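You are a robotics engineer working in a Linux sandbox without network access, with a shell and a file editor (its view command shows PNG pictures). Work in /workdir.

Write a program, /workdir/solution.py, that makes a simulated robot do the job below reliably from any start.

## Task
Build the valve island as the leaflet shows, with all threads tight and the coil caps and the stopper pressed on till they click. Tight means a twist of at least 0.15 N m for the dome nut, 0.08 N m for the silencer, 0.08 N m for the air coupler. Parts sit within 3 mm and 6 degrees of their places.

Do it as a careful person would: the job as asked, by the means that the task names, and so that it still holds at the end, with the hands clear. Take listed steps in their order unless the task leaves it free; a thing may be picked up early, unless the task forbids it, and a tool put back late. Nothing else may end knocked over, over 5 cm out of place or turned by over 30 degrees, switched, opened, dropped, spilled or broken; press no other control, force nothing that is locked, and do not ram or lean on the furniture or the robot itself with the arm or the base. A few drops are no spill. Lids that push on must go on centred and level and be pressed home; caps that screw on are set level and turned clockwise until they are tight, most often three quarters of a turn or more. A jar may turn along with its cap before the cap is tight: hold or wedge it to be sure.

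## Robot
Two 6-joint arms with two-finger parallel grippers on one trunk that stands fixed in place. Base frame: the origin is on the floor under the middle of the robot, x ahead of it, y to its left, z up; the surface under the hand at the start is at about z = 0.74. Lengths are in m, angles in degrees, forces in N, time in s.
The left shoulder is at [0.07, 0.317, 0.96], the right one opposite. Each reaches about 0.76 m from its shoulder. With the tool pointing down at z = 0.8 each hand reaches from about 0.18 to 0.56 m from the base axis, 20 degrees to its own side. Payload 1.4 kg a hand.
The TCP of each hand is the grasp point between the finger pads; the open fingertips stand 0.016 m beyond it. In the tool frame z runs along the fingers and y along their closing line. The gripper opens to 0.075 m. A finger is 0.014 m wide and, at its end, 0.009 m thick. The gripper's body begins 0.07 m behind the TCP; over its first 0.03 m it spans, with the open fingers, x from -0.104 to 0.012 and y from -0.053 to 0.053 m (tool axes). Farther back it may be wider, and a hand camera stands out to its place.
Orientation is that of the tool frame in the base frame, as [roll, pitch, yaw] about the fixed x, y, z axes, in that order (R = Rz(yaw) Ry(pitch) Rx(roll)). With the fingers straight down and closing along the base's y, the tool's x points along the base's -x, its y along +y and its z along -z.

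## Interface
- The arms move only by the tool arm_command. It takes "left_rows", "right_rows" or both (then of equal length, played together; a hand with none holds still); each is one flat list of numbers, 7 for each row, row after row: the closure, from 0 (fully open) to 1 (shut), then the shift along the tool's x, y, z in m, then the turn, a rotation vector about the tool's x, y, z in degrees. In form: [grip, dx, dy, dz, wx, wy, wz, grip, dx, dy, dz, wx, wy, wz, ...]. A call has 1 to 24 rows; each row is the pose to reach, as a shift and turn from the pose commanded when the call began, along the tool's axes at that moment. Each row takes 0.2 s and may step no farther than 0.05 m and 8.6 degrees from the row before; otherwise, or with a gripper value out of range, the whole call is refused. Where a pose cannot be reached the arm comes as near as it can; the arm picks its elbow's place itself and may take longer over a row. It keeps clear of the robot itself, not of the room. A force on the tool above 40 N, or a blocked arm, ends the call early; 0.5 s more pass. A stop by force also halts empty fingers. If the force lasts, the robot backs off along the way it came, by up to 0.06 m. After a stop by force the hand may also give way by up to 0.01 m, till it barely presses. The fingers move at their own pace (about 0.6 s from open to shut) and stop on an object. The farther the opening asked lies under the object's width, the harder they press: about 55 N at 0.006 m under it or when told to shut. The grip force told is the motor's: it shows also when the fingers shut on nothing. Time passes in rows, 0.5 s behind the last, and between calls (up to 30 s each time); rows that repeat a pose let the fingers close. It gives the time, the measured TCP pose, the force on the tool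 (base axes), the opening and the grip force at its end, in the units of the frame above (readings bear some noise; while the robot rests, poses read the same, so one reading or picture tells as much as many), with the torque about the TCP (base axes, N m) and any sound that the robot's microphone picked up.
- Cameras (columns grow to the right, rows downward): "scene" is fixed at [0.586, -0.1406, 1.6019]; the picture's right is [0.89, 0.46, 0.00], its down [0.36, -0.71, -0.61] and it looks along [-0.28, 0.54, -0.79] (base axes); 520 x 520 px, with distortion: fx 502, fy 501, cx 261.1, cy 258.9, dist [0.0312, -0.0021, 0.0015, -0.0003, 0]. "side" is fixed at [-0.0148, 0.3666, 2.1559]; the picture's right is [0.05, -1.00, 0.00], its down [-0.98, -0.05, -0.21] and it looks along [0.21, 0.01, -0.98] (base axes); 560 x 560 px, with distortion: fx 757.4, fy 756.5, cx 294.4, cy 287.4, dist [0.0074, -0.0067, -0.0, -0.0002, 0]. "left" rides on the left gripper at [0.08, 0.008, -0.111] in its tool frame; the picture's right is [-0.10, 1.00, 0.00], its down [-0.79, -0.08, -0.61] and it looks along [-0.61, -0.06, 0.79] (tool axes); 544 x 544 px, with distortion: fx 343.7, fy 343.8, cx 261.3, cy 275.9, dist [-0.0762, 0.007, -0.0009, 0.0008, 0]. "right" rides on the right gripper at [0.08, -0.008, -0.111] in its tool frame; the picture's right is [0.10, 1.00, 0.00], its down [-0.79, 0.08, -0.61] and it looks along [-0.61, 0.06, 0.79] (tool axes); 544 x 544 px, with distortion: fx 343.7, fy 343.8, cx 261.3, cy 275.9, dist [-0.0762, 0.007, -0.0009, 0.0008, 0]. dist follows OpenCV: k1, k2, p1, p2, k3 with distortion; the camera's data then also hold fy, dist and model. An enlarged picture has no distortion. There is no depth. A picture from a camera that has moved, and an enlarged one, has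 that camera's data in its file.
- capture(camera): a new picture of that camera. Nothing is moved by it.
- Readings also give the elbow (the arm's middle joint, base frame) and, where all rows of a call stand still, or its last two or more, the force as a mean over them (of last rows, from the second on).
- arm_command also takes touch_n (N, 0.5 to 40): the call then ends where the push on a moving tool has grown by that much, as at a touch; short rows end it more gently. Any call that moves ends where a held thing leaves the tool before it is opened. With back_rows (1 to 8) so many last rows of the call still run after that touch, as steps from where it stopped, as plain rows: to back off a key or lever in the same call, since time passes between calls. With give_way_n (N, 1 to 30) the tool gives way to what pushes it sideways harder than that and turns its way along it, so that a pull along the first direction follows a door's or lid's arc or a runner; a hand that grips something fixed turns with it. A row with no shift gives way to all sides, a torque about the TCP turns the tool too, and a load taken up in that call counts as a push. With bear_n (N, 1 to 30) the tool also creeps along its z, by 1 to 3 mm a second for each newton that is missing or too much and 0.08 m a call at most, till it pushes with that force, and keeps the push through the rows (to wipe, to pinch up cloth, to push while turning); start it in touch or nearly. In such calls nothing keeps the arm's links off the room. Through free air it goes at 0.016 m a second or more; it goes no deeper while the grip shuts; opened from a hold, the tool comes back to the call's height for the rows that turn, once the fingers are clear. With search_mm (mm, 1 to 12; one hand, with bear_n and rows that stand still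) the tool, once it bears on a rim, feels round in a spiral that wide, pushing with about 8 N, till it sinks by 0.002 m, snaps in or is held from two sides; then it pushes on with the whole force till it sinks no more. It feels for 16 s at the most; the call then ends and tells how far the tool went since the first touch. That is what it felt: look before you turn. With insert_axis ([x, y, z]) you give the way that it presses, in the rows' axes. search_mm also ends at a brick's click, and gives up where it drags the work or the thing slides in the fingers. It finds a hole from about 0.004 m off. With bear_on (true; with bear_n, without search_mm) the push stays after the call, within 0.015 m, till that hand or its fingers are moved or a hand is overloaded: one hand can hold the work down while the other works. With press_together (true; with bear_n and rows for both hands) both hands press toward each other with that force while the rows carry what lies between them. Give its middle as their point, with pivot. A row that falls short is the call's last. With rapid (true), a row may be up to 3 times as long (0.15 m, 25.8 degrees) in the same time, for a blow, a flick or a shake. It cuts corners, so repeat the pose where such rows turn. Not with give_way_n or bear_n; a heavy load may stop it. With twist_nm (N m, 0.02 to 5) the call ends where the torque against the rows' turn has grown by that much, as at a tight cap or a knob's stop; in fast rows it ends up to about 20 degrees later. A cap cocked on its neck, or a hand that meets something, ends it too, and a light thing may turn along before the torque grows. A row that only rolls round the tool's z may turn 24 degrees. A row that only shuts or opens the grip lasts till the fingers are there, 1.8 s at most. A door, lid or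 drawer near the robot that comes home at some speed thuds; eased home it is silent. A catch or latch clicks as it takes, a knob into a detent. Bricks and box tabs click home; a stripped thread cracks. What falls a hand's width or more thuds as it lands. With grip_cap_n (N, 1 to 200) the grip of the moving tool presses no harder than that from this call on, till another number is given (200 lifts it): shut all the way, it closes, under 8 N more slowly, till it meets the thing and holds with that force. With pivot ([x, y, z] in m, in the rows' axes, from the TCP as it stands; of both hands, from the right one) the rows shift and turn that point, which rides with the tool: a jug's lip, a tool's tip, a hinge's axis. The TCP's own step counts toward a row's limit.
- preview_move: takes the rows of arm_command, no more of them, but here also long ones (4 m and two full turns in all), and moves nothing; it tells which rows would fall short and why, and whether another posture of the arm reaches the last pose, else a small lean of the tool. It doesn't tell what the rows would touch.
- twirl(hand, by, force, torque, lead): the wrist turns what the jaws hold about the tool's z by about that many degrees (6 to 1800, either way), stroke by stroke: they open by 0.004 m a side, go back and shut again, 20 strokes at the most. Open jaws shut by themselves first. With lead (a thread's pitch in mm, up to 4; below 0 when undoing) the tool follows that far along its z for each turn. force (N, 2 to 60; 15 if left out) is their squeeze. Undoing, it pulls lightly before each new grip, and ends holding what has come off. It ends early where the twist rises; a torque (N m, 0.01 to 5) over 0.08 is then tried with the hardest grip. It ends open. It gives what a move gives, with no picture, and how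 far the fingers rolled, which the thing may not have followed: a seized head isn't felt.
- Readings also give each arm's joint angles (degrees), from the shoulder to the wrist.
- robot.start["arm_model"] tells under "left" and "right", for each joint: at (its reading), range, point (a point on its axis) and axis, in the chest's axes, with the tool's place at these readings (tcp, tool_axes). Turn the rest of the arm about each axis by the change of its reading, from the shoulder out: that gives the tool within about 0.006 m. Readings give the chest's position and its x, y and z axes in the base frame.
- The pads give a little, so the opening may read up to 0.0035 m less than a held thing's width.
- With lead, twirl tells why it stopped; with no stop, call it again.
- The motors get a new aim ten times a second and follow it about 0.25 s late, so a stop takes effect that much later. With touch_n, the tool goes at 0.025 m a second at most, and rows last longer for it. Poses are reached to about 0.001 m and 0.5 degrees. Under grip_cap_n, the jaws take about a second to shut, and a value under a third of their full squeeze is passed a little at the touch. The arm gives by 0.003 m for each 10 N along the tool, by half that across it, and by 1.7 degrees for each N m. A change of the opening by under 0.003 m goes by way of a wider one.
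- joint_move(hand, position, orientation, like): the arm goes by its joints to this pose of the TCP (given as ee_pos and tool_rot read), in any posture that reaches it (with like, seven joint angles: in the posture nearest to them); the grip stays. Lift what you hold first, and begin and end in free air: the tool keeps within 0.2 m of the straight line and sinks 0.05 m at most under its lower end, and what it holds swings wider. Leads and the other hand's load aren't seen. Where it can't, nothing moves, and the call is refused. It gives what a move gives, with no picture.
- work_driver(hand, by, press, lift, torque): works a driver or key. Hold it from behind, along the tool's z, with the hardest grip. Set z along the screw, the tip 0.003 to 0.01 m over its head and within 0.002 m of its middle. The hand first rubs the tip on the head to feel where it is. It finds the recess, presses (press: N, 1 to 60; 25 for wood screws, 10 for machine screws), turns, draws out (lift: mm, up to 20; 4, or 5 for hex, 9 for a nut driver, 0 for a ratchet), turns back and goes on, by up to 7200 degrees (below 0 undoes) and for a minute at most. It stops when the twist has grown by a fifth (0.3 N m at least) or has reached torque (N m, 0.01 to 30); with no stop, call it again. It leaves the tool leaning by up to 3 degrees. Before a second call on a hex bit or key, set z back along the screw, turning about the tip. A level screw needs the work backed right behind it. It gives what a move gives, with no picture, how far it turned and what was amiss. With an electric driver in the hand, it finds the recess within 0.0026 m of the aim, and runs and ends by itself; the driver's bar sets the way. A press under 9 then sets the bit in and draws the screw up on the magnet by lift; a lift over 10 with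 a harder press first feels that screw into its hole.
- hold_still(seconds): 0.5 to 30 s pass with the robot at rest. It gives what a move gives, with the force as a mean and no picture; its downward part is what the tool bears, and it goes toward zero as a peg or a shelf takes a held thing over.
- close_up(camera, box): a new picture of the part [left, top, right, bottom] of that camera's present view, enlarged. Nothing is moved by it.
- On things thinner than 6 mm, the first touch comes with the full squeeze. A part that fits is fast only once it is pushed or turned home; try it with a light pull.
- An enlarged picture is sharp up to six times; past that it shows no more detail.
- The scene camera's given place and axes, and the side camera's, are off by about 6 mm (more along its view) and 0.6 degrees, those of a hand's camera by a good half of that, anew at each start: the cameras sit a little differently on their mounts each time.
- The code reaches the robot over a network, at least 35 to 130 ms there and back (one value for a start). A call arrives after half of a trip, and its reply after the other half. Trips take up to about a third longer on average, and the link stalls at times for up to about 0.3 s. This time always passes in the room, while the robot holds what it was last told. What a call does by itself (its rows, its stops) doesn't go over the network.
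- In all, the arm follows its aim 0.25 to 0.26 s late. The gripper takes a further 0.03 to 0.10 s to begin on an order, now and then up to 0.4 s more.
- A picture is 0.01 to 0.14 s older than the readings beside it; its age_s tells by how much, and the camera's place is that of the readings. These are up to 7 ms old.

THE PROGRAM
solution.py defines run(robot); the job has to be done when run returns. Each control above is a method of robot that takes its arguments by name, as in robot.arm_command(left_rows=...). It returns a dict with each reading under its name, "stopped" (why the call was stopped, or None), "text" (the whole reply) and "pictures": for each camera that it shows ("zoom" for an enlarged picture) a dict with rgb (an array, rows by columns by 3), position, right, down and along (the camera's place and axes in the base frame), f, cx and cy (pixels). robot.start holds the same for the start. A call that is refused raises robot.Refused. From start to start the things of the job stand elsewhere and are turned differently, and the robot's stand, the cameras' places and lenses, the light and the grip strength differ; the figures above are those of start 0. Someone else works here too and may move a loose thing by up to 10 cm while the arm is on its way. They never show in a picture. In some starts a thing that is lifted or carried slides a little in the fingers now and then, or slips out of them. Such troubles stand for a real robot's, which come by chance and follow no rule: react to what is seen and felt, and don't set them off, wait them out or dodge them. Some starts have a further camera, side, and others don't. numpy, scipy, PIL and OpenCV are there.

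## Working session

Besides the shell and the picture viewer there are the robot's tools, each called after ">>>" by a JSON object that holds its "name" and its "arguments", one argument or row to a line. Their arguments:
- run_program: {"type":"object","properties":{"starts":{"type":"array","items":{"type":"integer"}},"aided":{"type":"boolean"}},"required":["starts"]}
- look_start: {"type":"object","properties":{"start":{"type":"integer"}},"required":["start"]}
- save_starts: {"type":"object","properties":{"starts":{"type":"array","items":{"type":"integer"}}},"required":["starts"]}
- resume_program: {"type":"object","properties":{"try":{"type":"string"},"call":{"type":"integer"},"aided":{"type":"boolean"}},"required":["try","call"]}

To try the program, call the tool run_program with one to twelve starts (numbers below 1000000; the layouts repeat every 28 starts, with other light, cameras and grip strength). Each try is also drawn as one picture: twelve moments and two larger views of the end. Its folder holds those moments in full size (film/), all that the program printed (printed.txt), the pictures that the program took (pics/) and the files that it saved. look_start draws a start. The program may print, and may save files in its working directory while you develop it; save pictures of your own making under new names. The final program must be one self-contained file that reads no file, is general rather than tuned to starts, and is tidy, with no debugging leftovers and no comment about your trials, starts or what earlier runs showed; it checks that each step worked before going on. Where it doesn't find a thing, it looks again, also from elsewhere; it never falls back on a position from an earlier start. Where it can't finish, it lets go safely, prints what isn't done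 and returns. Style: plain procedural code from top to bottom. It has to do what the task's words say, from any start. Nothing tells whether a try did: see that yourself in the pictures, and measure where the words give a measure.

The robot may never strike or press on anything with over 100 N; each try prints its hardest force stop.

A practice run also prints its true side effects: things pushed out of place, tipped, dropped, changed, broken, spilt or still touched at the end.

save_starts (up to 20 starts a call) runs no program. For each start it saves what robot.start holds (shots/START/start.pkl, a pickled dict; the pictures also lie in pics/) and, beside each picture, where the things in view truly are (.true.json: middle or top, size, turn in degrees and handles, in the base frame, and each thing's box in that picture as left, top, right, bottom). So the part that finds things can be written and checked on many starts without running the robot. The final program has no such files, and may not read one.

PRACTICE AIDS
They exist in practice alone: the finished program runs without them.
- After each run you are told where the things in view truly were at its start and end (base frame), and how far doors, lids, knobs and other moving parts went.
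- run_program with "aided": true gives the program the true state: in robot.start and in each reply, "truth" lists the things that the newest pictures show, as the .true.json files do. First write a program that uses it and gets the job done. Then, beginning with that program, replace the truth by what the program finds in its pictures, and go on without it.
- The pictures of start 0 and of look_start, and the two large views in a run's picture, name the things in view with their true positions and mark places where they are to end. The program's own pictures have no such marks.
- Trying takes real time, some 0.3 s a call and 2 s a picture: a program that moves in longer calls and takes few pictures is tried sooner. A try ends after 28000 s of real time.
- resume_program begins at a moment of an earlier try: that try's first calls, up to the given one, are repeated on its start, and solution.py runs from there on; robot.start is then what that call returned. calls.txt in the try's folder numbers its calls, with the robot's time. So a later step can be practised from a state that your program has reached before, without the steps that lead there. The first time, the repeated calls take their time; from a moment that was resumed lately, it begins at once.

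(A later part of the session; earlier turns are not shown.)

```bash
cd /workdir; cat src/h_looking.py; cat dev/rig.py dev/full.py
```

```text
# ---------------------------------------------------------------- taking pictures

SCENE_ZOOM = 3


def hide_robot(cell, view, own=None):
    """Masks the platform and the arms in a view, and the gripper of the hand that took it."""
    for tile in PLATFORM_TILES:
        if apply(inverse(view.pose), tile.corners)[:, 2].min() > 0.01:
            paint(view.hidden, view, tile, np.eye(4), 1)
    for hand, arm in cell.arms.items():
        if hand == own:
            mask = paint(np.zeros_like(view.hidden), view, model(gripper(arm.width)), tool_pose(cell, hand), 1)
            view.hidden |= cv2.dilate(mask, np.ones((3, 3), np.uint8), iterations=int(view.f[0] / 170))
            continue
        centres, radii = arm_balls(hand, arm.q)
        seen = apply(inverse(view.pose), centres)
        for point, pixel, radius in zip(seen, project(view, seen), radii):
            if point[2] > 0.3 * norm(point):
                cv2.circle(view.hidden, tuple(int(n) for n in pixel), int(radius * view.f[0] / point[2]), 1, -1)


def allow_for_exposure(view, things):
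    """Scales a view's table colour to the brightness of the table and the plate in it."""
    small = cut_out(view, np.zeros(2), np.array(view.hidden.shape, float), 0.2)
    known, shade = paint_things(small, things), shades(small.rgb, view.table)
    plate = known == STUFFS["alu"]
    grey = (small.hidden == 0) & (abs(shade[..., 1:]) < 0.7).all(-1) & ((known == 0) | plate) & (shade[..., 0] > -0.7)
    if grey.sum() > 500:
        view.table = view.table * np.exp(np.percentile((shade[..., 0] - 0.25 * plate)[grey], 65))


def bench_colour(cell, view):
    """The table's colour in a view, from the places round the manifold, or None."""
    places = table_places(cell.bench, (-0.4, 0.4), (-0.09, 0.25), 0.01)
    return table_colour(view, places[gap_to(obstacles(cell, cell.things[1:]), places) > 0.02])


def shoot(cell, hand, middle=None, radius=0.0):
    """A picture from a hand's camera: its whole view, or an enlarged one of a ball."""
    lens = cell.lenses[hand]
    if middle is None:
        view = view_of(cell.robot.capture(camera=hand)["pictures"][hand])
    else:
        size = len(lens.rgb)
        seen = apply(inverse(camera_pose(cell, hand)), middle)
        half = np.clip(radius * lens.f[0] * norm(seen) / max(seen[2], 0.02) ** 2, size / 12, size / 2)
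        centre = np.clip(project(lens, seen), half, size - half)
        view = view_of(cell.robot.close_up(camera=hand, box=[*map(float, centre - half), *map(float, centre + half)])["pictures"]["zoom"])
    view.pose, view.hand = camera_pose(cell, hand), hand
    hide_robot(cell, view, hand)
    colour = bench_colour(cell, view) if middle is None else None
    lens.tables += [] if colour is None else [colour]
    colours = np.array(lens.tables or cell.lenses["scene"].tables)
    view.table = np.median(colours / colours.mean(1)[:, None], 0) * np.median(colours.mean(1))
    if colour is not None:
        view.table *= np.clip(colour.mean() / view.table.mean(), 0.7, 1.4)
    else:
        allow_for_exposure(view, cell.things)
    return view


def piece_together(lens, tiles):
    """Joins enlarged pictures; each has its own exposure, and is matched to the others where they overlap."""
    size = (SCENE_ZOOM * len(lens.rgb),) * 2
    f, c = lens.f[[0, 0]] * SCENE_ZOOM, lens.c * SCENE_ZOOM
    rgb, filled = np.zeros((*size, 3), np.float16), np.zeros(size, bool)
    gain = 1.0
    for tile in sorted(tiles, key=lambda tile: norm(tile.c - len(tile.rgb) / 2)):
        warp = np.c_[np.diag(f / tile.f), c - f / tile.f * tile.c]
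        colours = cv2.warpAffine(tile.rgb, warp, size)
        inside = cv2.warpAffine(np.pad(np.ones(np.array(tile.hidden.shape) - 4, np.uint8), 2), warp, size, flags=cv2.INTER_NEAREST) > 0
        shared = inside & filled & (colours[..., 1] > 40) & (colours[..., 1] < 225)
        if shared.sum() > 200:
            gain = np.median(rgb[shared, 1].astype(np.float32) / colours[shared, 1])
        rgb[inside & ~filled] = colours[inside & ~filled] * gain
        filled |= inside
    return Record(pose=lens.pose, rgb=np.minimum(rgb + 0.5, 255).astype(np.uint8), hidden=(~filled).astype(np.uint8),
                  f=f, c=c, dist=np.zeros(5), hand=None)


def scene_view(cell, places):
    """One large picture from the scene camera, pieced together from enlarged ones that show the places."""
    lens = cell.lenses["scene"]
    size = len(lens.rgb)
    side = size / SCENE_ZOOM + 5
    pixels = pixels_of(lens, places)
    pixels = pixels[in_sight(lens, pixels)]
    steps = lambda span: np.linspace(span.min(), max(span.max() - side, span.min()), int(np.ptp(span) / (side - 5)) + 1)
    tiles = []
    for top in steps(pixels[:, 1]):
        span = pixels[(pixels[:, 1] >= top) & (pixels[:, 1] <= top + side), 0]
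        for left in steps(span) if len(span) else ():
            corner = np.minimum([left, top], size - side)
            reply = cell.robot.close_up(camera="scene", box=[*map(float, corner), *map(float, corner + side)])
            tiles.append(view_of(reply["pictures"]["zoom"]))
    view = piece_together(lens, tiles)
    hide_robot(cell, view)
    view.table = bench_colour(cell, view)
    lens.tables.append(view.table)
    return view


def table_places(T, xs, ys, step=0.02):
    """A grid of points on the table, in the frame T."""
    grid = np.stack(np.meshgrid(np.arange(xs[0], xs[1] + MM, step), np.arange(ys[0], ys[1] + MM, step), [0]), -1)
    return apply(T, grid.reshape(-1, 3))


# ---------------------------------------------------------------- measuring

def likely_poses(shape, T, doubt):
    """Poses strewn along those main axes of a pose's doubt that are too wide for one fit to edges."""
    size = np.repeat([1, min(shape.radius, 0.05)], 3)
    spreads, axes = np.linalg.eigh(doubt * np.outer(size, size))
    return [T @ shift(k * np.sqrt(spread) * axis / size) for spread, axis in zip(spreads, axes.T)
            if spread > (1.5 * MM) ** 2 for k in (-1.6, -0.8, 0.8, 1.6)]


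def colour_guess(view, shape, T, others, shifts, turns):
    """The pose near T whose colours fit best; shifts and turns (about the base axes) tell how far off T may be."""
    reach = 3 * shifts + 1.5 * turns.max() * min(shape.radius, 0.05)
    patch = evidence_near(view, shape, apply(T, shape.middle), reach, others)
    step = max(3 * MM / shape.radius, 2 * DEG)
    n = int(2.5 * turns[2] / step) if shape.symmetry != ROUND else 0
    starts = [spun(T, k * step, apply(T, shape.middle)) for k in range(-n, n + 1)]
    return match(patch, shape, starts, reach, [min(shifts, 0.01), *np.minimum(turns, [0.15, 0.15, step])], 40)[1]


def measure(cell, view, shape, place, others=(), least=0.4, count=None):
    """Finds a model in a hand's picture near the pose place(x), and corrects the filter by it.

    Gives the edge fit, or None where its quality is under least. With count, only so many solids are sought.
    """
    def seen(x):
        return inverse(camera_pose(cell, view.hand, x)) @ place(x)

    def fit_from(start, error):
        scale = 6 / (error * per_metre)
        start = to_camera @ start
        if scale < 0.8 and not count:
            small = cut_out(view, np.zeros(2), np.array(view.hidden.shape, float), scale)
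            start = getattr(fit_edges(small, start, shape.solids, bodies, prior, expected, 6), "pose", start)
        return fit_edges(view, start, shape.solids, bodies, prior, expected, np.clip(error * per_metre, 2, 7), count)

    view.pose = camera_pose(cell, view.hand)
    to_camera = inverse(view.pose)
    T, expected, doubt = place(cell.x), seen(cell.x), doubt_of(cell, seen)
    prior, per_metre = np.linalg.inv(doubt), view.f[0] / max(norm(apply(expected, shape.middle)), 0.14)
    bodies = [(to_camera @ t.pose, MODELS[t.kind].solids) for t in others if in_front(view, t)]
    shifts = np.sqrt(np.diag(doubt)[:3].max())
    turns = np.sqrt(np.diag(T[:3, :3] @ doubt[3:, 3:] @ T[:3, :3].T))
    error = shifts + 0.5 * turns.max() * min(shape.radius, 0.05)
    fits = [fit_from(T, min(error, 2 * MM + 0.01 * shape.radius))]
    if count and error > 1.5 * MM:
        fits += [fit_from(moved(T, view.pose[:3, :2] @ step * 1.3 * shifts), error) for step in itertools.product(range(-2, 3), repeat=2)]
    elif error > 2.5 * MM:
        fits.append(fit_from(colour_guess(view, shape, T, others, shifts, turns), 0.6 * MM + 0.015 * shape.radius))
        if max(fit.quality if fit else 0 for fit in fits) < least + 0.2:
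            fits += [fit_from(start, 1.5 * MM) for start in likely_poses(shape, T, doubt)]
    fit = max(filter(None, fits), key=lambda fit: fit.quality, default=None)
    if fit is None or fit.quality < least or learn_fit(cell, seen, fit, 45) > 45:
        return None
    view.pose = camera_pose(cell, view.hand)
    refresh(cell)
    return fit


def in_front(view, thing):
    """Whether a thing may show in a view."""
    seen, radius = apply(inverse(view.pose), middle_of(thing)), MODELS[thing.kind].radius
    border = 1.5 * radius * view.f[0] / max(seen[2], 0.01)
    pixel = project(view, seen)
    return thing.kind != "leaflet" and seen[2] > -radius and (pixel > -border).all() and (pixel < len(view.rgb) + border).all()


def refresh(cell):
    """Puts the manifold, and all that is mounted on it, where the filter has it."""
    for thing in cell.things:
        if thing.seat is not None:
            thing.pose = manifold_pose(cell) @ thing.seat


def remodel(cell):
    """Joins the manifold and the parts that sit square on it into one model."""
    cell.work = model([placed(solid, t.seat) for t in cell.things if t.seat is not None and t.kind not in THREADED
                       for solid in MODELS[t.kind].solids], sign=["blue"])
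    refresh(cell)


def measure_manifold(cell, view):
    """Finds the manifold, with all that sits square on it, in a hand's picture."""
    others = [t for t in cell.things if t.seat is None or t.kind in THREADED]
    return measure(cell, view, cell.work, lambda x: manifold_pose(cell, x), others, 0.5)


def find_work(cell, view):
    """Measures the manifold, allowing for ever larger shifts if it isn't where it was."""
    for doubt in (0, 3 * MM, 12 * MM):
        loosen_manifold(cell, doubt)
        if measure_manifold(cell, view):
            return
    raise RuntimeError("the manifold is not where it was")


def measure_fingers(cell, hand):
    """Shows the filter where the fingertips stand in the hand's picture."""
    width = cell.arms[hand].width
    view = shoot(cell, hand, apply(tool_pose(cell, hand), np.array([0, 0, 8 * MM])), width / 2 + 0.018)
    view.hidden[:] = 0
    return measure(cell, view, model(gripper(width)), lambda x: tool_pose(cell, hand, x), count=2)
# development wrapper: logs calls, keeps pictures with their cameras, saves checkpoints
import os;os.environ['OMP_NUM_THREADS']=os.environ['OPENBLAS_NUM_THREADS']='1'
import sys,time,pickle,json,traceback,copy
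sys.path.insert(0,'/workdir/dev')
import numpy as np,cv2,types
cv2.setNumThreads(1)
import build
prog=types.ModuleType('prog');sys.modules['prog']=prog;SRC=build.source();open('prog_used.py','w').write(SRC);exec(compile(SRC,os.path.abspath('prog_used.py'),'exec'),prog.__dict__)
from prog import *
np.set_printoptions(precision=2,suppress=True,linewidth=200)
LOG=open('log.txt','w');T0=time.time()
G=types.SimpleNamespace(calls=0,clock=0,truth=None,n=0,last=None)
def log(*a):
    print('[%d %.0f/%.0f/%.0f]'%(G.calls,G.clock,time.time()-T0,time.process_time()),*a,file=LOG);LOG.flush()
class Proxy:
    def __init__(s,r):s.r=r;s.start=r.start;s.Refused=r.Refused;G.truth=r.start.get('truth');s.f=open('texts.txt','w')
    def __getattr__(s,n):
        f=getattr(s.r,n)
        def call(**k):
            try:r=f(**k)
            finally:G.calls+=1
            G.clock=r.get('clock',G.clock);G.truth=r.get('truth') or G.truth;G.last=r
            print(G.calls,n,{a:(len(b)//7 if 'rows' in a and isinstance(b,list) else b) for a,b in k.items()},'\n',r['text'] if n not in('capture','close_up') else '',file=s.f);s.f.flush()
            if r.get('stopped'):log('  STOP',n,r['stopped'])
            if 'heard:' in r['text']:log('  HEARD',r['text'].partition('heard:')[2].partition('\n')[0])
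            return r
        return call
def keep(name,obj):pickle.dump(obj,open(name+'.pkl','wb'))
def snap(cell):
    c=copy.copy(cell);c.robot=None;return c
def pack(v):
    u=copy.copy(v);u.rgb=cv2.imencode('.jpg',v.rgb,[1,97,cv2.IMWRITE_JPEG_SAMPLING_FACTOR,cv2.IMWRITE_JPEG_SAMPLING_FACTOR_444])[1];u.hidden=cv2.imencode('.png',v.hidden)[1];return u
def light(cell):
    c=snap(cell);c.work=None;c.lenses={k:Record(**{**vars(l),'rgb':np.zeros((len(l.rgb),1,3),np.uint8),'hidden':np.zeros((len(l.rgb),1),np.uint8)}) for k,l in c.lenses.items()};return c
def hook(name):
    def deco(w):
        f=getattr(prog,name);g=lambda *a,**k:w(f,*a,**k);setattr(prog,name,g);globals()[name]=g;return g
    return deco
DRIVES=open('drives.pkl','wb');os.makedirs('m',exist_ok=True)
NAME={id(m):k for k,m in MODELS.items()}
@hook('fit_edges')
def _(f,*a,**k):
    r=f(*a,**k)
    if r is not None and (getattr(G,'fit',None) is None or r.quality>G.fit.quality):G.fit=r
    return r
@hook('learn_fit')
def _(f,*a,**k):
    G.strain=f(*a,**k);return G.strain
@hook('measure')
def _(f,cell,view,shape,place,*a,**k):
    G.n+=1;G.fit=None;G.strain=-1;name='work' if shape is cell.work else NAME.get(id(shape),'fingers');before=inverse(camera_pose(cell,view.hand))@place(cell.x)
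    keep('m/%03d'%G.n,dict(cell=light(cell),view=pack(view),name=name,others=a[0] if a else k.get('others',()),call=G.calls))
    r=f(cell,view,shape,place,*a,**k);after=inverse(camera_pose(cell,view.hand))@place(cell.x);d=unshift(inverse(before)@after)
    im=view.rgb[:,:,::-1].copy();im[view.hidden>0]=im[view.hidden>0]*.8+[40,0,0]
    if G.fit is not None:
        for p in project(view,apply(G.fit.pose,G.fit.edges.points)):cv2.circle(im,tuple(int(round(x*16)) for x in p),12,(0,0,255) if r is None else (255,0,255),-1,cv2.LINE_AA,4)
    cv2.imwrite('m/%03d_%s.jpg'%(G.n,name),im)
    log('  measure',G.n,name,'OK' if r else 'FAIL','q %.2f sup %d strain %.1f'%((G.fit.quality,G.fit.support,G.strain) if G.fit else (0,0,0)),'moved',d[:3]/MM,d[3:]/DEG)
    return r
@hook('drive')
def _(f,cell,hand,rows,*a,**k):
    arm=cell.arms[hand];b=dict(hand=hand,q0=arm.q,aim0=arm.aim,lag0=arm.lag.copy(),lean0=arm.lean,t0=cell.clock,rows=[(r.q,r.push) for r in rows],opt=k,load=len(arm.load))
    r=f(cell,hand,rows,*a,**k);pickle.dump(dict(b,q1=arm.q,aim1=arm.aim,lag1=arm.lag.copy(),t1=cell.clock,extra=cell.extra,F=arm.force),DRIVES);DRIVES.flush();e=(forward(hand,arm.q)-forward(hand,rows[-1].q))[:3,3]
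    log('  drive',hand,len(rows),k or '','err',e/MM,'dq',(arm.q-rows[-1].q)/DEG,'F',arm.force,'Mz %.2f'%arm.moment[2],'w %.1f'%(arm.width/MM),'z %.1f'%((tool_pose(cell,hand)[2,3]-TABLE)/MM),'T' if cell.extra>SETTLING_TIME else '');return r
def guarded(f):
    def run(robot):
        try:f(Proxy(robot))
        except Exception:log(traceback.format_exc());print(traceback.format_exc()[-600:])
        import resource;log('end rss',resource.getrusage(0).ru_maxrss//1024)
    return run
def checkpoint(name,cell,**k):
    keep('ck_'+name,dict(cell=snap(cell),calls=G.calls,**k));log('CHECKPOINT',name,G.calls)
def restore(robot,path):
    d=pickle.load(open('/workdir/runs/'+path+'.pkl','rb'));d['cell'].robot=robot;d['cell'].clock=robot.start['clock']-time.process_time();G.calls=d['calls'];return Record(**d)
def brief(cell,plan):
    e=seat_error(cell,plan.seat);arm=cell.arms[plan.hand]
    return 'off %s %s F %s M %s w %.1f'%(e[:3]/MM,e[3:]/DEG,arm.force,arm.moment,arm.width/MM)
def pl(p):return 'plan %s %s cost %.1f w %.0f tilt %.0f %s'%(p.thing.kind,p.hand,p.cost,p.grasp.site.width/MM,np.arccos(-(p.start@p.grasp.tool)[2,2])/DEG,'relay askew %.0f'%(norm(unshift(inverse(p.grasp.tool)@p.grasp.squared)[3:])/DEG) if p.seat is None else '') if p else 'no plan'

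START=int(os.getcwd().split('start')[-1]) if 'start' in os.getcwd() else 0
def where(t):return '%s %s up %s'%(t.kind,np.round(t.pose[:3,3]/MM-[0,0,740]),t.pose[2,:3])
@hook('plan_move')
def _(f,cell,*a,**k):
    p=f(cell,*a,**k);log(pl(p),where(p.thing) if p else '');return p
@hook('work_on')
def _(f,cell,seat):
    log('WORK',seat.kind,seat.pose[:2,3]/MM);G.seat=seat
    try:return f(cell,seat)
    except Exception as e:
        log('MISHAP',repr(e),'in',[x.name for x in traceback.extract_tb(e.__traceback__) if x.name not in('_','<lambda>')][1:]);keep('mishap%d'%G.calls,light(cell));raise
@hook('enter')
def _(f,cell,plan,*a):
    G.plan=plan;G.looks=0;r=f(cell,plan,*a);log('ENTERED',plan.thing.kind,'tries',G.looks//2,brief(cell,plan));return r
@hook('look_at_seat')
def _(f,cell,*a,**k):
    r=f(cell,*a,**k);G.looks+=1;log('  seat',brief(cell,G.plan));return r
@hook('check_seat')
def _(f,cell,hand,thing,*a):
    seat=pose(thing.seat[:3,:3],a[0].pose[:3,3])
    try:return f(cell,hand,thing,*a)
    finally:e=seat_error(cell,seat);log('CHECK',thing.kind,e[:3]/MM,e[3:]/DEG,'manifold',cell.x[MANIFOLD]/[MM,MM,DEG])
@hook('shut_on')
def _(f,cell,hand,thing,place,*a):
    o=cell.arms[hand].width;d=(inverse(tool_pose(cell,hand))@thing.pose)
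    try:return f(cell,hand,thing,place,*a)
    finally:log('  shut',thing.kind,'from %.1f to %.1f (%.1f)'%(o/MM,cell.arms[hand].width/MM,place.width/MM),'site in tool',apply(d,place.point)/MM)
@hook('take_stock')
def _(f,cell,view,*a):
    old=list(cell.things);G.stock=getattr(G,'stock',0)+1;keep('stock%02d'%G.stock,dict(cell=light(cell),view=pack(view)));r=f(cell,view,*a)
    gone=[t for t in old if all(t is not u for u in cell.things)];new=[t for t in cell.things if all(t is not u for u in old)]
    log('STOCK',G.stock,view.hand,'gone',[where(t) for t in gone],'new',[where(t) for t in new] if len(new)<9 else len(new),'missing',{k:n-sum(t.kind==k for t in cell.things) for k,n in WANTED.items() if n!=sum(t.kind==k for t in cell.things)});return r
@hook('plan_stroke')
def _(f,cell,*a):
    r=f(cell,*a);log(' stroke',r.hand,'angle %.0f tilt %.0f w %.0f'%(r.angle/DEG,np.arccos(-r.grip[2,2])/DEG,r.site.width/MM),'manifold',cell.x[MANIFOLD]/[MM,MM,DEG]);return r
@hook('turn_held')
def _(f,cell,hand,thing,*a,**k):
    T=tool_pose(cell,hand);r=f(cell,hand,thing,*a,**k);d=unshift(tool_pose(cell,hand)@inverse(T))[5];d=d if d<.5 else d-2*np.pi;thing.total=getattr(thing,'total',0)-d
    e=seat_error(cell,thing.seat);log(' turned %.0f total %.0f'%(-d/DEG,thing.total/DEG),'twist %.2f'%a[-1],r,'off',e[:3]/MM,e[3:5]/DEG,'F',cell.arms[hand].force,'M',cell.arms[hand].moment,'w %.1f'%(cell.arms[hand].width/MM));return r
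@hook('start_thread')
def _(f,cell,hand,thing):
    G.pull=tool_pose(cell,hand)[2,3];return f(cell,hand,thing)
@hook('let_go')
def _(f,cell,hand,thing):
    if getattr(G,'pull',None):log(' PULL rose %.1f'%((tool_pose(cell,hand)[2,3]-G.pull)/MM),'F',cell.arms[hand].force);G.pull=None
    return f(cell,hand,thing)
@hook('plan_release')
def _(f,cell,hand,*a):
    r=f(cell,hand,*a)
    if cell.holder:log('release cost %.1f'%r.cost,*(() if r.cost==np.inf else (np.round(r.pose[:2,3]/MM),'lean %.0f up %.1f'%(np.arccos(min(r.pose[2,2],1))/DEG,r.rest[2,2]))))
    return r
@hook('recover')
def _(f,cell):
    log('RECOVER')
    try:return f(cell)
    except Exception as e:log('MISHAP',repr(e),'in',[x.name for x in traceback.extract_tb(e.__traceback__) if x.name not in('_','<lambda>')][1:]);raise
@hook('finish_seat')
def _(f,cell,seat):
    keep('ck%02d'%[s is seat for s in itertools.chain(*STEPS)].index(True),dict(cell=light(cell),calls=G.calls));r=f(cell,seat);log('DONE',seat.kind);return r
@hook('take_inventory')
def _(f,cell):
    f(cell);log('OPENED')
def resume(robot,run,n):
    d=pickle.load(open('/workdir/runs/%s/ck%02d.pkl'%(run,n),'rb'));cell=d['cell'];cell.robot=robot;cell.clock=robot.start['clock']-time.process_time();G.calls=d['calls'];remodel(cell);return cell
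from rig import *
run=guarded(prog.run)
```

```bash
cd /workdir; cat src/a_geometry.py; cat src/e_calibration.py; cat dev/util.py dev/ed.py
```

```text
"""Builds the valve island with two soft arms, guided by the cameras on the hands.

The program calibrates each arm against the manifold, finds the parts by matching
solid models to its pictures, plans grasps that suit both the pick and the fit,
and checks each part on the manifold before it goes on to the next.
"""
import itertools
import time
from types import SimpleNamespace as Record

import cv2
import numpy as np
from scipy.spatial import ConvexHull
from scipy.spatial.transform import Rotation

MM = 1e-3
DEG = np.pi / 180
TABLE = 0.74
UP = np.array([0.0, 0.0, 1.0])


# ---------------------------------------------------------------- poses

def turn(axis, angle):
    """Rotation about the x (0), y (1) or z (2) axis."""
    c, s = np.cos(angle), np.sin(angle)
    if axis == 0:
        return np.array([[1, 0, 0], [0, c, -s], [0, s, c]])
    if axis == 1:
        return np.array([[c, 0, s], [0, 1, 0], [-s, 0, c]])
    return np.array([[c, -s, 0], [s, c, 0], [0, 0, 1]])


def pose(R=np.eye(3), p=(0, 0, 0)):
    T = np.eye(4)
    T[:3, :3] = R
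    T[:3, 3] = p
    return T


def inverse(T):
    return pose(T[:3, :3].T, -T[:3, :3].T @ T[:3, 3])


def apply(T, points):
    return points @ T[:3, :3].T + T[:3, 3]


def shift(x):
    """The pose for a shift and a rotation vector."""
    return pose(cv2.Rodrigues(np.array(x[3:6], float))[0], x[:3])


def unshift(T):
    return np.concatenate([T[:3, 3], Rotation.from_matrix(T[:3, :3]).as_rotvec()])


def moved(T, step):
    return pose(T[:3, :3], T[:3, 3] + step)


def spun(T, angle, centre=None):
    """T turned about the vertical through centre."""
    centre = T[:3, 3] if centre is None else centre
    R = turn(2, angle)
    return pose(R @ T[:3, :3], centre + R @ (T[:3, 3] - centre))


def norm(v):
    return np.sqrt((np.asarray(v) ** 2).sum(-1))


def slope(function, x, columns=None):
    """Jacobian of a function by finite differences."""
    base = function(x)
    J = np.zeros((len(base), len(x)))
    for k in range(len(x)) if columns is None else columns:
        step = x.copy()
        step[k] += 1e-5
        J[:, k] = (function(step) - base) / 1e-5
    return J


def spread_about(T, centre, doubt):
    """The covariance, in a pose's own frame, of shifts along the base axes and turns about them through centre."""
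    own = inverse(T) @ pose(p=centre)
    A = slope(lambda x: unshift(own @ shift(x) @ inverse(own)), np.zeros(6)) * doubt
    return A @ A.T


# ---------------------------------------------------------------- the arms

SIDE = {"left": 1, "right": -1}
LOWEST = np.array([-125, -80, 21, -88, -88, -118]) * DEG
HIGHEST = np.array([125, 115, 170, 88, 88, 118]) * DEG
STIFFNESS = np.array([80.0, 80, 80, 10, 10, 10])
FINGERS_DOWN = np.diag([-1.0, 1, -1])
UPPER_ARM = 0.264
FOREARM = np.array([0.245, 0, 0.06])
WRIST = 0.0741
WRIST_TO_TCP = np.array([-0.044, 0, -0.1662])
FULL_OPENING = 0.075
STRETCHED = 45 * DEG


def shoulder(hand):
    return np.array([0.06, 0.3 * SIDE[hand], 0.96])


def linkage(hand, q):
    """The TCP's pose, and each joint's axis and a point on it."""
    heading = turn(2, q[0])
    upper = heading @ turn(1, q[1])
    fore = upper @ turn(1, q[2] - np.pi / 2)
    pitch = fore @ turn(1, q[3] - np.pi / 2)
    roll = pitch @ turn(0, q[4]) @ turn(2, q[5])
    p0 = shoulder(hand)
    p1 = p0 + heading[:, 0] * 0.02
    p2 = p1 + upper[:, 2] * UPPER_ARM
    p3 = p2 + fore @ FOREARM
    p4 = p3 - pitch[:, 2] * WRIST
    axes = np.array([UP, heading[:, 1], heading[:, 1], heading[:, 1], pitch[:, 0], roll[:, 2]])
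    return pose(roll @ FINGERS_DOWN, p4 + roll @ WRIST_TO_TCP), axes, np.array([p0, p1, p2, p3, p4, p4])


def forward(hand, q):
    return linkage(hand, q)[0]


def jacobian(hand, q):
    T, axes, points = linkage(hand, q)
    return np.vstack([np.cross(axes, T[:3, 3] - points).T, axes.T])


def backward(hand, T):
    """Joint angles for one TCP pose or for many; the elbow is straight where it is out of reach."""
    R = T[..., :3, :3] @ FINGERS_DOWN
    wrist = T[..., :3, 3] - R @ WRIST_TO_TCP - shoulder(hand)
    heading = np.arctan2(wrist[..., 1], wrist[..., 0])
    c, s = np.cos(heading)[..., None], np.sin(heading)[..., None]
    ahead, across = c * R[..., 0, :] + s * R[..., 1, :], c * R[..., 1, :] - s * R[..., 0, :]
    pitch = np.arctan2(ahead[..., 2], R[..., 2, 2])
    out = np.hypot(wrist[..., 0], wrist[..., 1]) - 0.02 + WRIST * np.sin(pitch)
    up = wrist[..., 2] + WRIST * np.cos(pitch)
    fore = norm(FOREARM)
    bend = np.arccos(np.clip((out ** 2 + up ** 2 - UPPER_ARM ** 2 - fore ** 2) / (2 * UPPER_ARM * fore), -1, 1))
    lift = np.arctan2(out, up) - np.arctan2(fore * np.sin(bend), UPPER_ARM + fore * np.cos(bend))
    elbow = bend + np.arctan2(FOREARM[2], FOREARM[0])
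    return np.stack([heading, lift, elbow, pitch + np.pi - lift - elbow,
                     -np.arcsin(np.clip(across[..., 2], -1, 1)), np.arctan2(across[..., 0], across[..., 1])], -1)


def bent(q, elbow):
    """Postures with the elbow at another angle, and the hand drawn in or out accordingly."""
    return q + (elbow - q[..., 2:3]) * np.array([0, -0.49, 1, -0.51, 0, 0])


def weight_torque(q):
    """Torque of the arm's own weight on each joint, for one posture or for many."""
    lift, fore, pitch = q[..., 1], q[..., 1] + q[..., 2] - np.pi / 2, q[..., 1] + q[..., 2] + q[..., 3] - np.pi
    wrist = 0.147 * np.cos(pitch) - np.sin(pitch) * (1.02 + 0.55 * np.cos(q[..., 4]))
    elbow = wrist + 20.6 * (FOREARM[0] * np.cos(fore) + FOREARM[2] * np.sin(fore))
    return np.stack([0 * lift, elbow + 8.16 * np.sin(lift), elbow, wrist,
                     -0.55 * np.sin(q[..., 4]) * np.cos(pitch), 0 * lift], -1)


def joints_read(reply, hand):
    q, side = np.array(reply[hand + "_joint angles"]) * DEG, SIDE[hand]
    return np.array([-side * q[0], q[1], q[3], q[4], side * (q[5] - np.pi / 2), side * q[6]])


# ---------------------------------------------------------------- where the arms and the work truly are
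#
# One Kalman filter holds the errors of both arms and their cameras, the manifold's place,
# and the pose of the one part being handled (in the base frame, or in the tool's once it is held).

OFFSET, FLEX, SLACK, MOUNT, DRIFT, JITTER = (slice(k, k + 6) for k in range(0, 36, 6))
STAND = slice(36, 39)
ARM_STATE = {"left": slice(0, 39), "right": slice(39, 78)}
MANIFOLD, PART = slice(78, 81), slice(81, 87)
DRIFT_SIZE = np.array([0.08, 0.08, 0.1, 0.15, 0.15, 0.15]) * DEG
JITTER_SIZE = 0.045 * DEG
ARM_DOUBT = np.r_[np.full(6, 2.2 * DEG), np.array([0.01, 0.1, 0.15, 0.6, 0.6, 0.01]) * DEG, np.full(6, 0.05 * DEG),
                  np.full(3, 2.5 * MM), np.full(3, 0.35 * DEG), DRIFT_SIZE, np.full(6, JITTER_SIZE), np.array([1, 1, 2.5]) * MM]
ARM_USUAL = np.r_[np.zeros(12), np.array([0.1, 0.08, 0.05, 0.05, 0.08, 0.08]) * DEG, np.zeros(21)]


def camera_mount(hand):
    """The camera's nominal pose in the tool frame."""
    side = SIDE[hand]
    R = np.array([[-0.0974 * side, -0.7869, -0.6094], [0.9952, -0.077 * side, -0.0597 * side], [0, -0.6123, 0.7906]])
    u, _, vt = np.linalg.svd(R)
    return pose(u @ vt, [0.0804, 0.0078 * side, -0.1114])


def joint_error(x, hand, q, lean):
    """True joint angles less those read; lean tells which way each joint last turned."""
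    own = x[ARM_STATE[hand]]
    return own[OFFSET] + own[FLEX] * weight_torque(q) - own[SLACK] * lean + own[DRIFT] + own[JITTER]


def tool_pose(cell, hand, x=None, q=None):
    x, arm = cell.x if x is None else x, cell.arms[hand]
    q = arm.q if q is None else q
    return moved(forward(hand, q + joint_error(x, hand, q, arm.lean)), x[ARM_STATE[hand]][STAND])


def camera_in_tool(cell, hand, x=None):
    return cell.arms[hand].mount @ shift((cell.x if x is None else x)[ARM_STATE[hand]][MOUNT])


def camera_pose(cell, hand, x=None):
    return tool_pose(cell, hand, x) @ camera_in_tool(cell, hand, x)


def manifold_pose(cell, x=None):
    dx, dy, angle = (cell.x if x is None else x)[MANIFOLD]
    return cell.manifold_start @ pose(turn(2, angle), [dx, dy, 0])


def part_pose(cell, x=None):
    x = cell.x if x is None else x
    T = cell.part_start @ shift(x[PART])
    return T if cell.holder is None else tool_pose(cell, cell.holder, x) @ T


def joints_for(cell, hand, T, lean=0.0):
    """The joint readings at which the tool truly stands at T (one pose or many); out of reach, the elbow is past its limit."""
    T = T.copy()
    T[..., :3, 3] -= cell.x[ARM_STATE[hand]][STAND]
    true = backward(hand, T)
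    x = cell.x.copy()
    x[ARM_STATE[hand]][JITTER] = 0
    q = true - joint_error(x, hand, true, lean)
    q = true - joint_error(x, hand, q, lean)
    return np.where(true[..., 2:3] > 14 * DEG, q, bent(q, LOWEST[2] - DEG))


def restart(cell, where, covariance):
    cell.x[where] = 0
    cell.P[where, :] = cell.P[:, where] = 0
    cell.P[where, where] = covariance


def set_manifold(cell, T, doubt):
    cell.manifold_start = pose(turn(2, np.arctan2(T[1, 0], T[0, 0])), [T[0, 3], T[1, 3], TABLE])
    restart(cell, MANIFOLD, np.diag([doubt, doubt, doubt / 0.15]) ** 2)


def loosen_manifold(cell, doubt):
    cell.P[MANIFOLD, MANIFOLD] += np.diag([doubt, doubt, doubt / 0.1]) ** 2


def set_part(cell, T, doubt):
    """Starts to follow a part that is not held; doubt is given along and about the base axes."""
    to_own = np.kron(np.eye(2), T[:3, :3].T)
    cell.part_start, cell.holder = T, None
    restart(cell, PART, to_own @ np.diag(doubt) ** 2 @ to_own.T)


def reframe_part(cell, holder):
    """Hands the followed part over to a hand's frame, or back to the base frame."""
    def in_new_frame(x):
        return part_pose(cell, x) if holder is None else inverse(tool_pose(cell, holder, x)) @ part_pose(cell, x)
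    start = in_new_frame(cell.x)
    change = np.eye(len(cell.x))
    change[PART] = slope(lambda x: unshift(inverse(start) @ in_new_frame(x)), cell.x)
    cell.P = change @ cell.P @ change.T
    cell.part_start, cell.holder = start, holder
    cell.x[PART] = 0


def loosen_part(cell, frame, doubt):
    """Admits that the part may have moved by about doubt along and about the axes of a frame, given in the base frame."""
    own = inverse(part_pose(cell)) @ frame
    A = slope(lambda x: unshift(own @ shift(x) @ inverse(own)), np.zeros(6)) * doubt
    cell.P[PART, PART] += A @ A.T


def age_calibration(cell, hand, travel):
    """After a move the errors that belong to one posture fade, and new ones come."""
    first = ARM_STATE[hand].start
    for where, keep, size in ((DRIFT, np.exp(-travel / (50 * DEG)), DRIFT_SIZE), (JITTER, np.exp(-travel / (0.3 * DEG)), np.full(6, JITTER_SIZE))):
        k = np.arange(where.start, where.stop) + first
        cell.x[k] *= keep
        cell.P[k, :] *= keep
        cell.P[:, k] *= keep
        cell.P[k, k] += size ** 2 * (1 - keep ** 2)


def learn(cell, misfit, H, pull=0.0, limit=np.inf):
    """Corrects the filter so that misfit(x) comes near zero, weighted by H, unless that strains it beyond limit."""
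    x = cell.x
    for attempt in range(2):
        A = slope(misfit, x)
        gain = np.linalg.inv(np.eye(len(H)) + H @ A @ cell.P @ A.T)
        gap = misfit(x) + A @ (cell.x - x)
        x = cell.x + cell.P @ A.T @ gain @ (pull - H @ gap)
    strain = gap @ gain @ H @ gap
    if strain < limit:
        P = cell.P - cell.P @ A.T @ gain @ H @ A @ cell.P
        cell.x, cell.P = x, (P + P.T) / 2
    return strain


def doubt_of(cell, place):
    """Covariance of a pose that depends on the filter's state, in that pose's own frame."""
    back = inverse(place(cell.x))
    A = slope(lambda x: unshift(back @ place(x)), cell.x)
    return A @ cell.P @ A.T


def learn_fit(cell, place, fit, limit=np.inf):
    """Takes in an edge fit; place(x) is the pose in the camera's frame that the filter expects."""
    middle = fit.edges.points.mean(0)
    size = np.sqrt((norm(fit.edges.points - middle) ** 2).mean())
    ray = middle - inverse(fit.pose)[:3, 3]
    floor = np.diag(np.r_[np.full(3, 0.1 * MM), np.full(3, 0.15 * MM / size + 0.05 * DEG)]) ** 2
    floor[:3, :3] += np.outer(ray, ray) * (0.1 * MM / size) ** 2
    about = slope(lambda x: unshift(pose(p=middle) @ shift(x) @ pose(p=-middle)), np.zeros(6))
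    soften = np.linalg.inv(np.eye(6) + fit.H @ about @ floor @ about.T)
    back = inverse(fit.pose)
    return learn(cell, lambda x: unshift(back @ place(x)), soften @ fit.H, soften @ fit.pull, limit)
import sys,pickle,json,time,glob,os;sys.path.insert(0,'/workdir/dev')
import build;build.build()
from prog import *
import prog
from sheet import sheet
np.set_printoptions(precision=2,suppress=True,linewidth=170)
KIND={'valve manifold':'manifold','valve gasket':'gasket','air valve':'valve','solenoid coil':'coil','clamp bar':'bar','coil cap':'cap','dome nut':'nut','silencer':'silencer','air coupler':'coupler'}
def tthing(t):
    k=KIND[t['name']];m=MODELS[k];R=turn(2,t['yaw']*DEG);p=np.array(t['centre'])-R@m.middle;p[2]=t['foot_top_z'][0];return Record(kind=k,pose=pose(R,p),tilt=t['tilt'],centre=np.array(t['centre']),seat=None)
def truth(k):
    out={}
    for f in glob.glob(f'/workdir/shots/{k%28}/pics/*.true.json'):
        for t in json.load(open(f))['things']:
            if t['name'] in KIND:out[tuple(t['centre'])]=tthing(t)
    return sorted(out.values(),key=lambda t:t.kind!='manifold')
def overlay(v,things,k=1,text=True):
    im=cv2.resize(v.rgb[:,:,::-1],None,fx=k,fy=k,interpolation=cv2.INTER_CUBIC);u=Record(**vars(v));u.f=v.f*k;u.c=(v.c+.5)*k-.5
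    for t in things:
        c=paint(np.zeros(im.shape[:2],np.uint8),u,MODELS[t.kind],t.pose);e=(cv2.dilate(c,np.ones((2,2)))!=cv2.erode(c,np.ones((2,2))));im[e]=(255,0,255)
        if text and e.any():
            p=pixels_of(u,middle_of(t));r=getattr(t,'rating',None);cv2.putText(im,t.kind+('' if r is None else ' %d/%d'%(r.fit*100,r.spill*100)),(int(p[0])+8,int(p[1])-8),0,.5,(0,255,255),1,cv2.LINE_AA)
    return im
def show_edges(v,e,k=1):
    im=cv2.resize(v.rgb[:,:,::-1],None,fx=k,fy=k,interpolation=cv2.INTER_CUBIC)
    for p in e.pixels: cv2.circle(im,tuple(int(round(((x+.5)*k-.5)*16)) for x in p),10,(0,0,255),-1,cv2.LINE_AA,4)
    return im
sys.modules['prog']=prog
def unpack(u):
    v=Record(**vars(u));v.rgb=cv2.imdecode(u.rgb,1);v.hidden=cv2.imdecode(u.hidden,0);return v
def mload(run,n):
    d=pickle.load(open(f'/workdir/runs/{run}/m/{n:03d}.pkl','rb'));d['view']=unpack(d['view']);return Record(**d)
def fit_image(v,fit,k=1):
    im=cv2.resize(v.rgb[:,:,::-1],None,fx=k,fy=k,interpolation=cv2.INTER_CUBIC)
    if fit is not None:
        for p in project(v,apply(fit.pose,fit.edges.points)):cv2.circle(im,tuple(int(round(((x+.5)*k-.5)*16)) for x in p),11,(255,0,255),-1,cv2.LINE_AA,4)
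    return im
def pfile(f):
    p=json.load(open(f[:-3]+'json'));p['rgb']=cv2.imread(f)[:,:,::-1];return view_of(p)
def mosaic(run):
    lens=pfile(f'/workdir/runs/{run}/pics/000_scene.png');tiles=[]
    for f in sorted(glob.glob(f'/workdir/runs/{run}/pics/*.png'),key=lambda f:int(f.split('/')[-1].split('_')[0])):
        if '/000_' in f:continue
        t=pfile(f)
        if norm(t.pose[:3,3]-lens.pose[:3,3])>.01:break
        tiles.append(t)
    v=piece_together(lens,tiles);cell=Record(arms={h:Record(q=FOLDED+[SIDE[h]*PARKED,0,0,0,0,0]) for h in SIDE});hide_robot(cell,v)
    v.table=table_colour(v, table_places(pose(p=on_level(lens, lens.c, TABLE)[0]), (-0.22, 0.22), (-0.22, 0.22), 0.008));return v
RUNS=sorted(os.path.basename(d) for d in glob.glob('/workdir/runs/01[01]_*'))
def drives(run):
    f=open(f'/workdir/runs/{run}/drives.pkl','rb');out=[]
    while 1:
        try:out.append(Record(**pickle.load(f)))
        except EOFError:return out
import re
def replies(run):
    out={}
    for blk in re.split(r'\n(?=\d+ \w+ \{)','\n'+open(f'/workdir/runs/{run}/texts.txt').read()):
        m=re.match(r'(\d+) (\w+)',blk)
        if m and m.group(2)=='arm_command':
            d={}
            for l in blk.split('\n')[1:]:
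                if ': ' in l:
                    k,v=l.strip().split(': ',1)
                    try:d[k]=np.array(eval(v))
                    except Exception:d[k]=v
            out[int(m.group(1))]=d
    return out
import glob,re
def sub(old,new,count=1):
    hits=[f for f in sorted(glob.glob('/workdir/src/*.py')) if old in open(f).read()]
    assert len(hits)==1,(len(hits),old[:80])
    s=open(hits[0]).read();assert count==0 or s.count(old)==count,(s.count(old),old[:80]);open(hits[0],'w').write(s.replace(old,new))
def put(code,after=None):
    """replace a top-level function (or add it after another one)"""
    code=code.strip('\n')+'\n';name=re.match(r'def (\w+)',code).group(1)
    for f in sorted(glob.glob('/workdir/src/*.py')):
        s=open(f).read();m=re.search(r'^def %s\(.*?(?=\n\n\n\S|\Z)'%(after or name),s,re.S|re.M)
        if m:
            old=m.group(0);tail='\n' if old.endswith('\n') else ''
            new=(old.rstrip('\n')+'\n\n\n' if after else '')+code.rstrip('\n')+tail
            open(f,'w').write(s[:m.start()]+new+s[m.end():]);return
    raise Exception('no '+name)
def drop(name):
    for f in sorted(glob.glob('/workdir/src/*.py')):
        s=open(f).read();m=re.search(r'\n\n^def %s\(.*?(?:\n(?=\n\n\S)|\Z)'%name,s,re.S|re.M)
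        if m:open(f,'w').write(s[:m.start()]+s[m.end():]);return
    raise Exception('no '+name)
```

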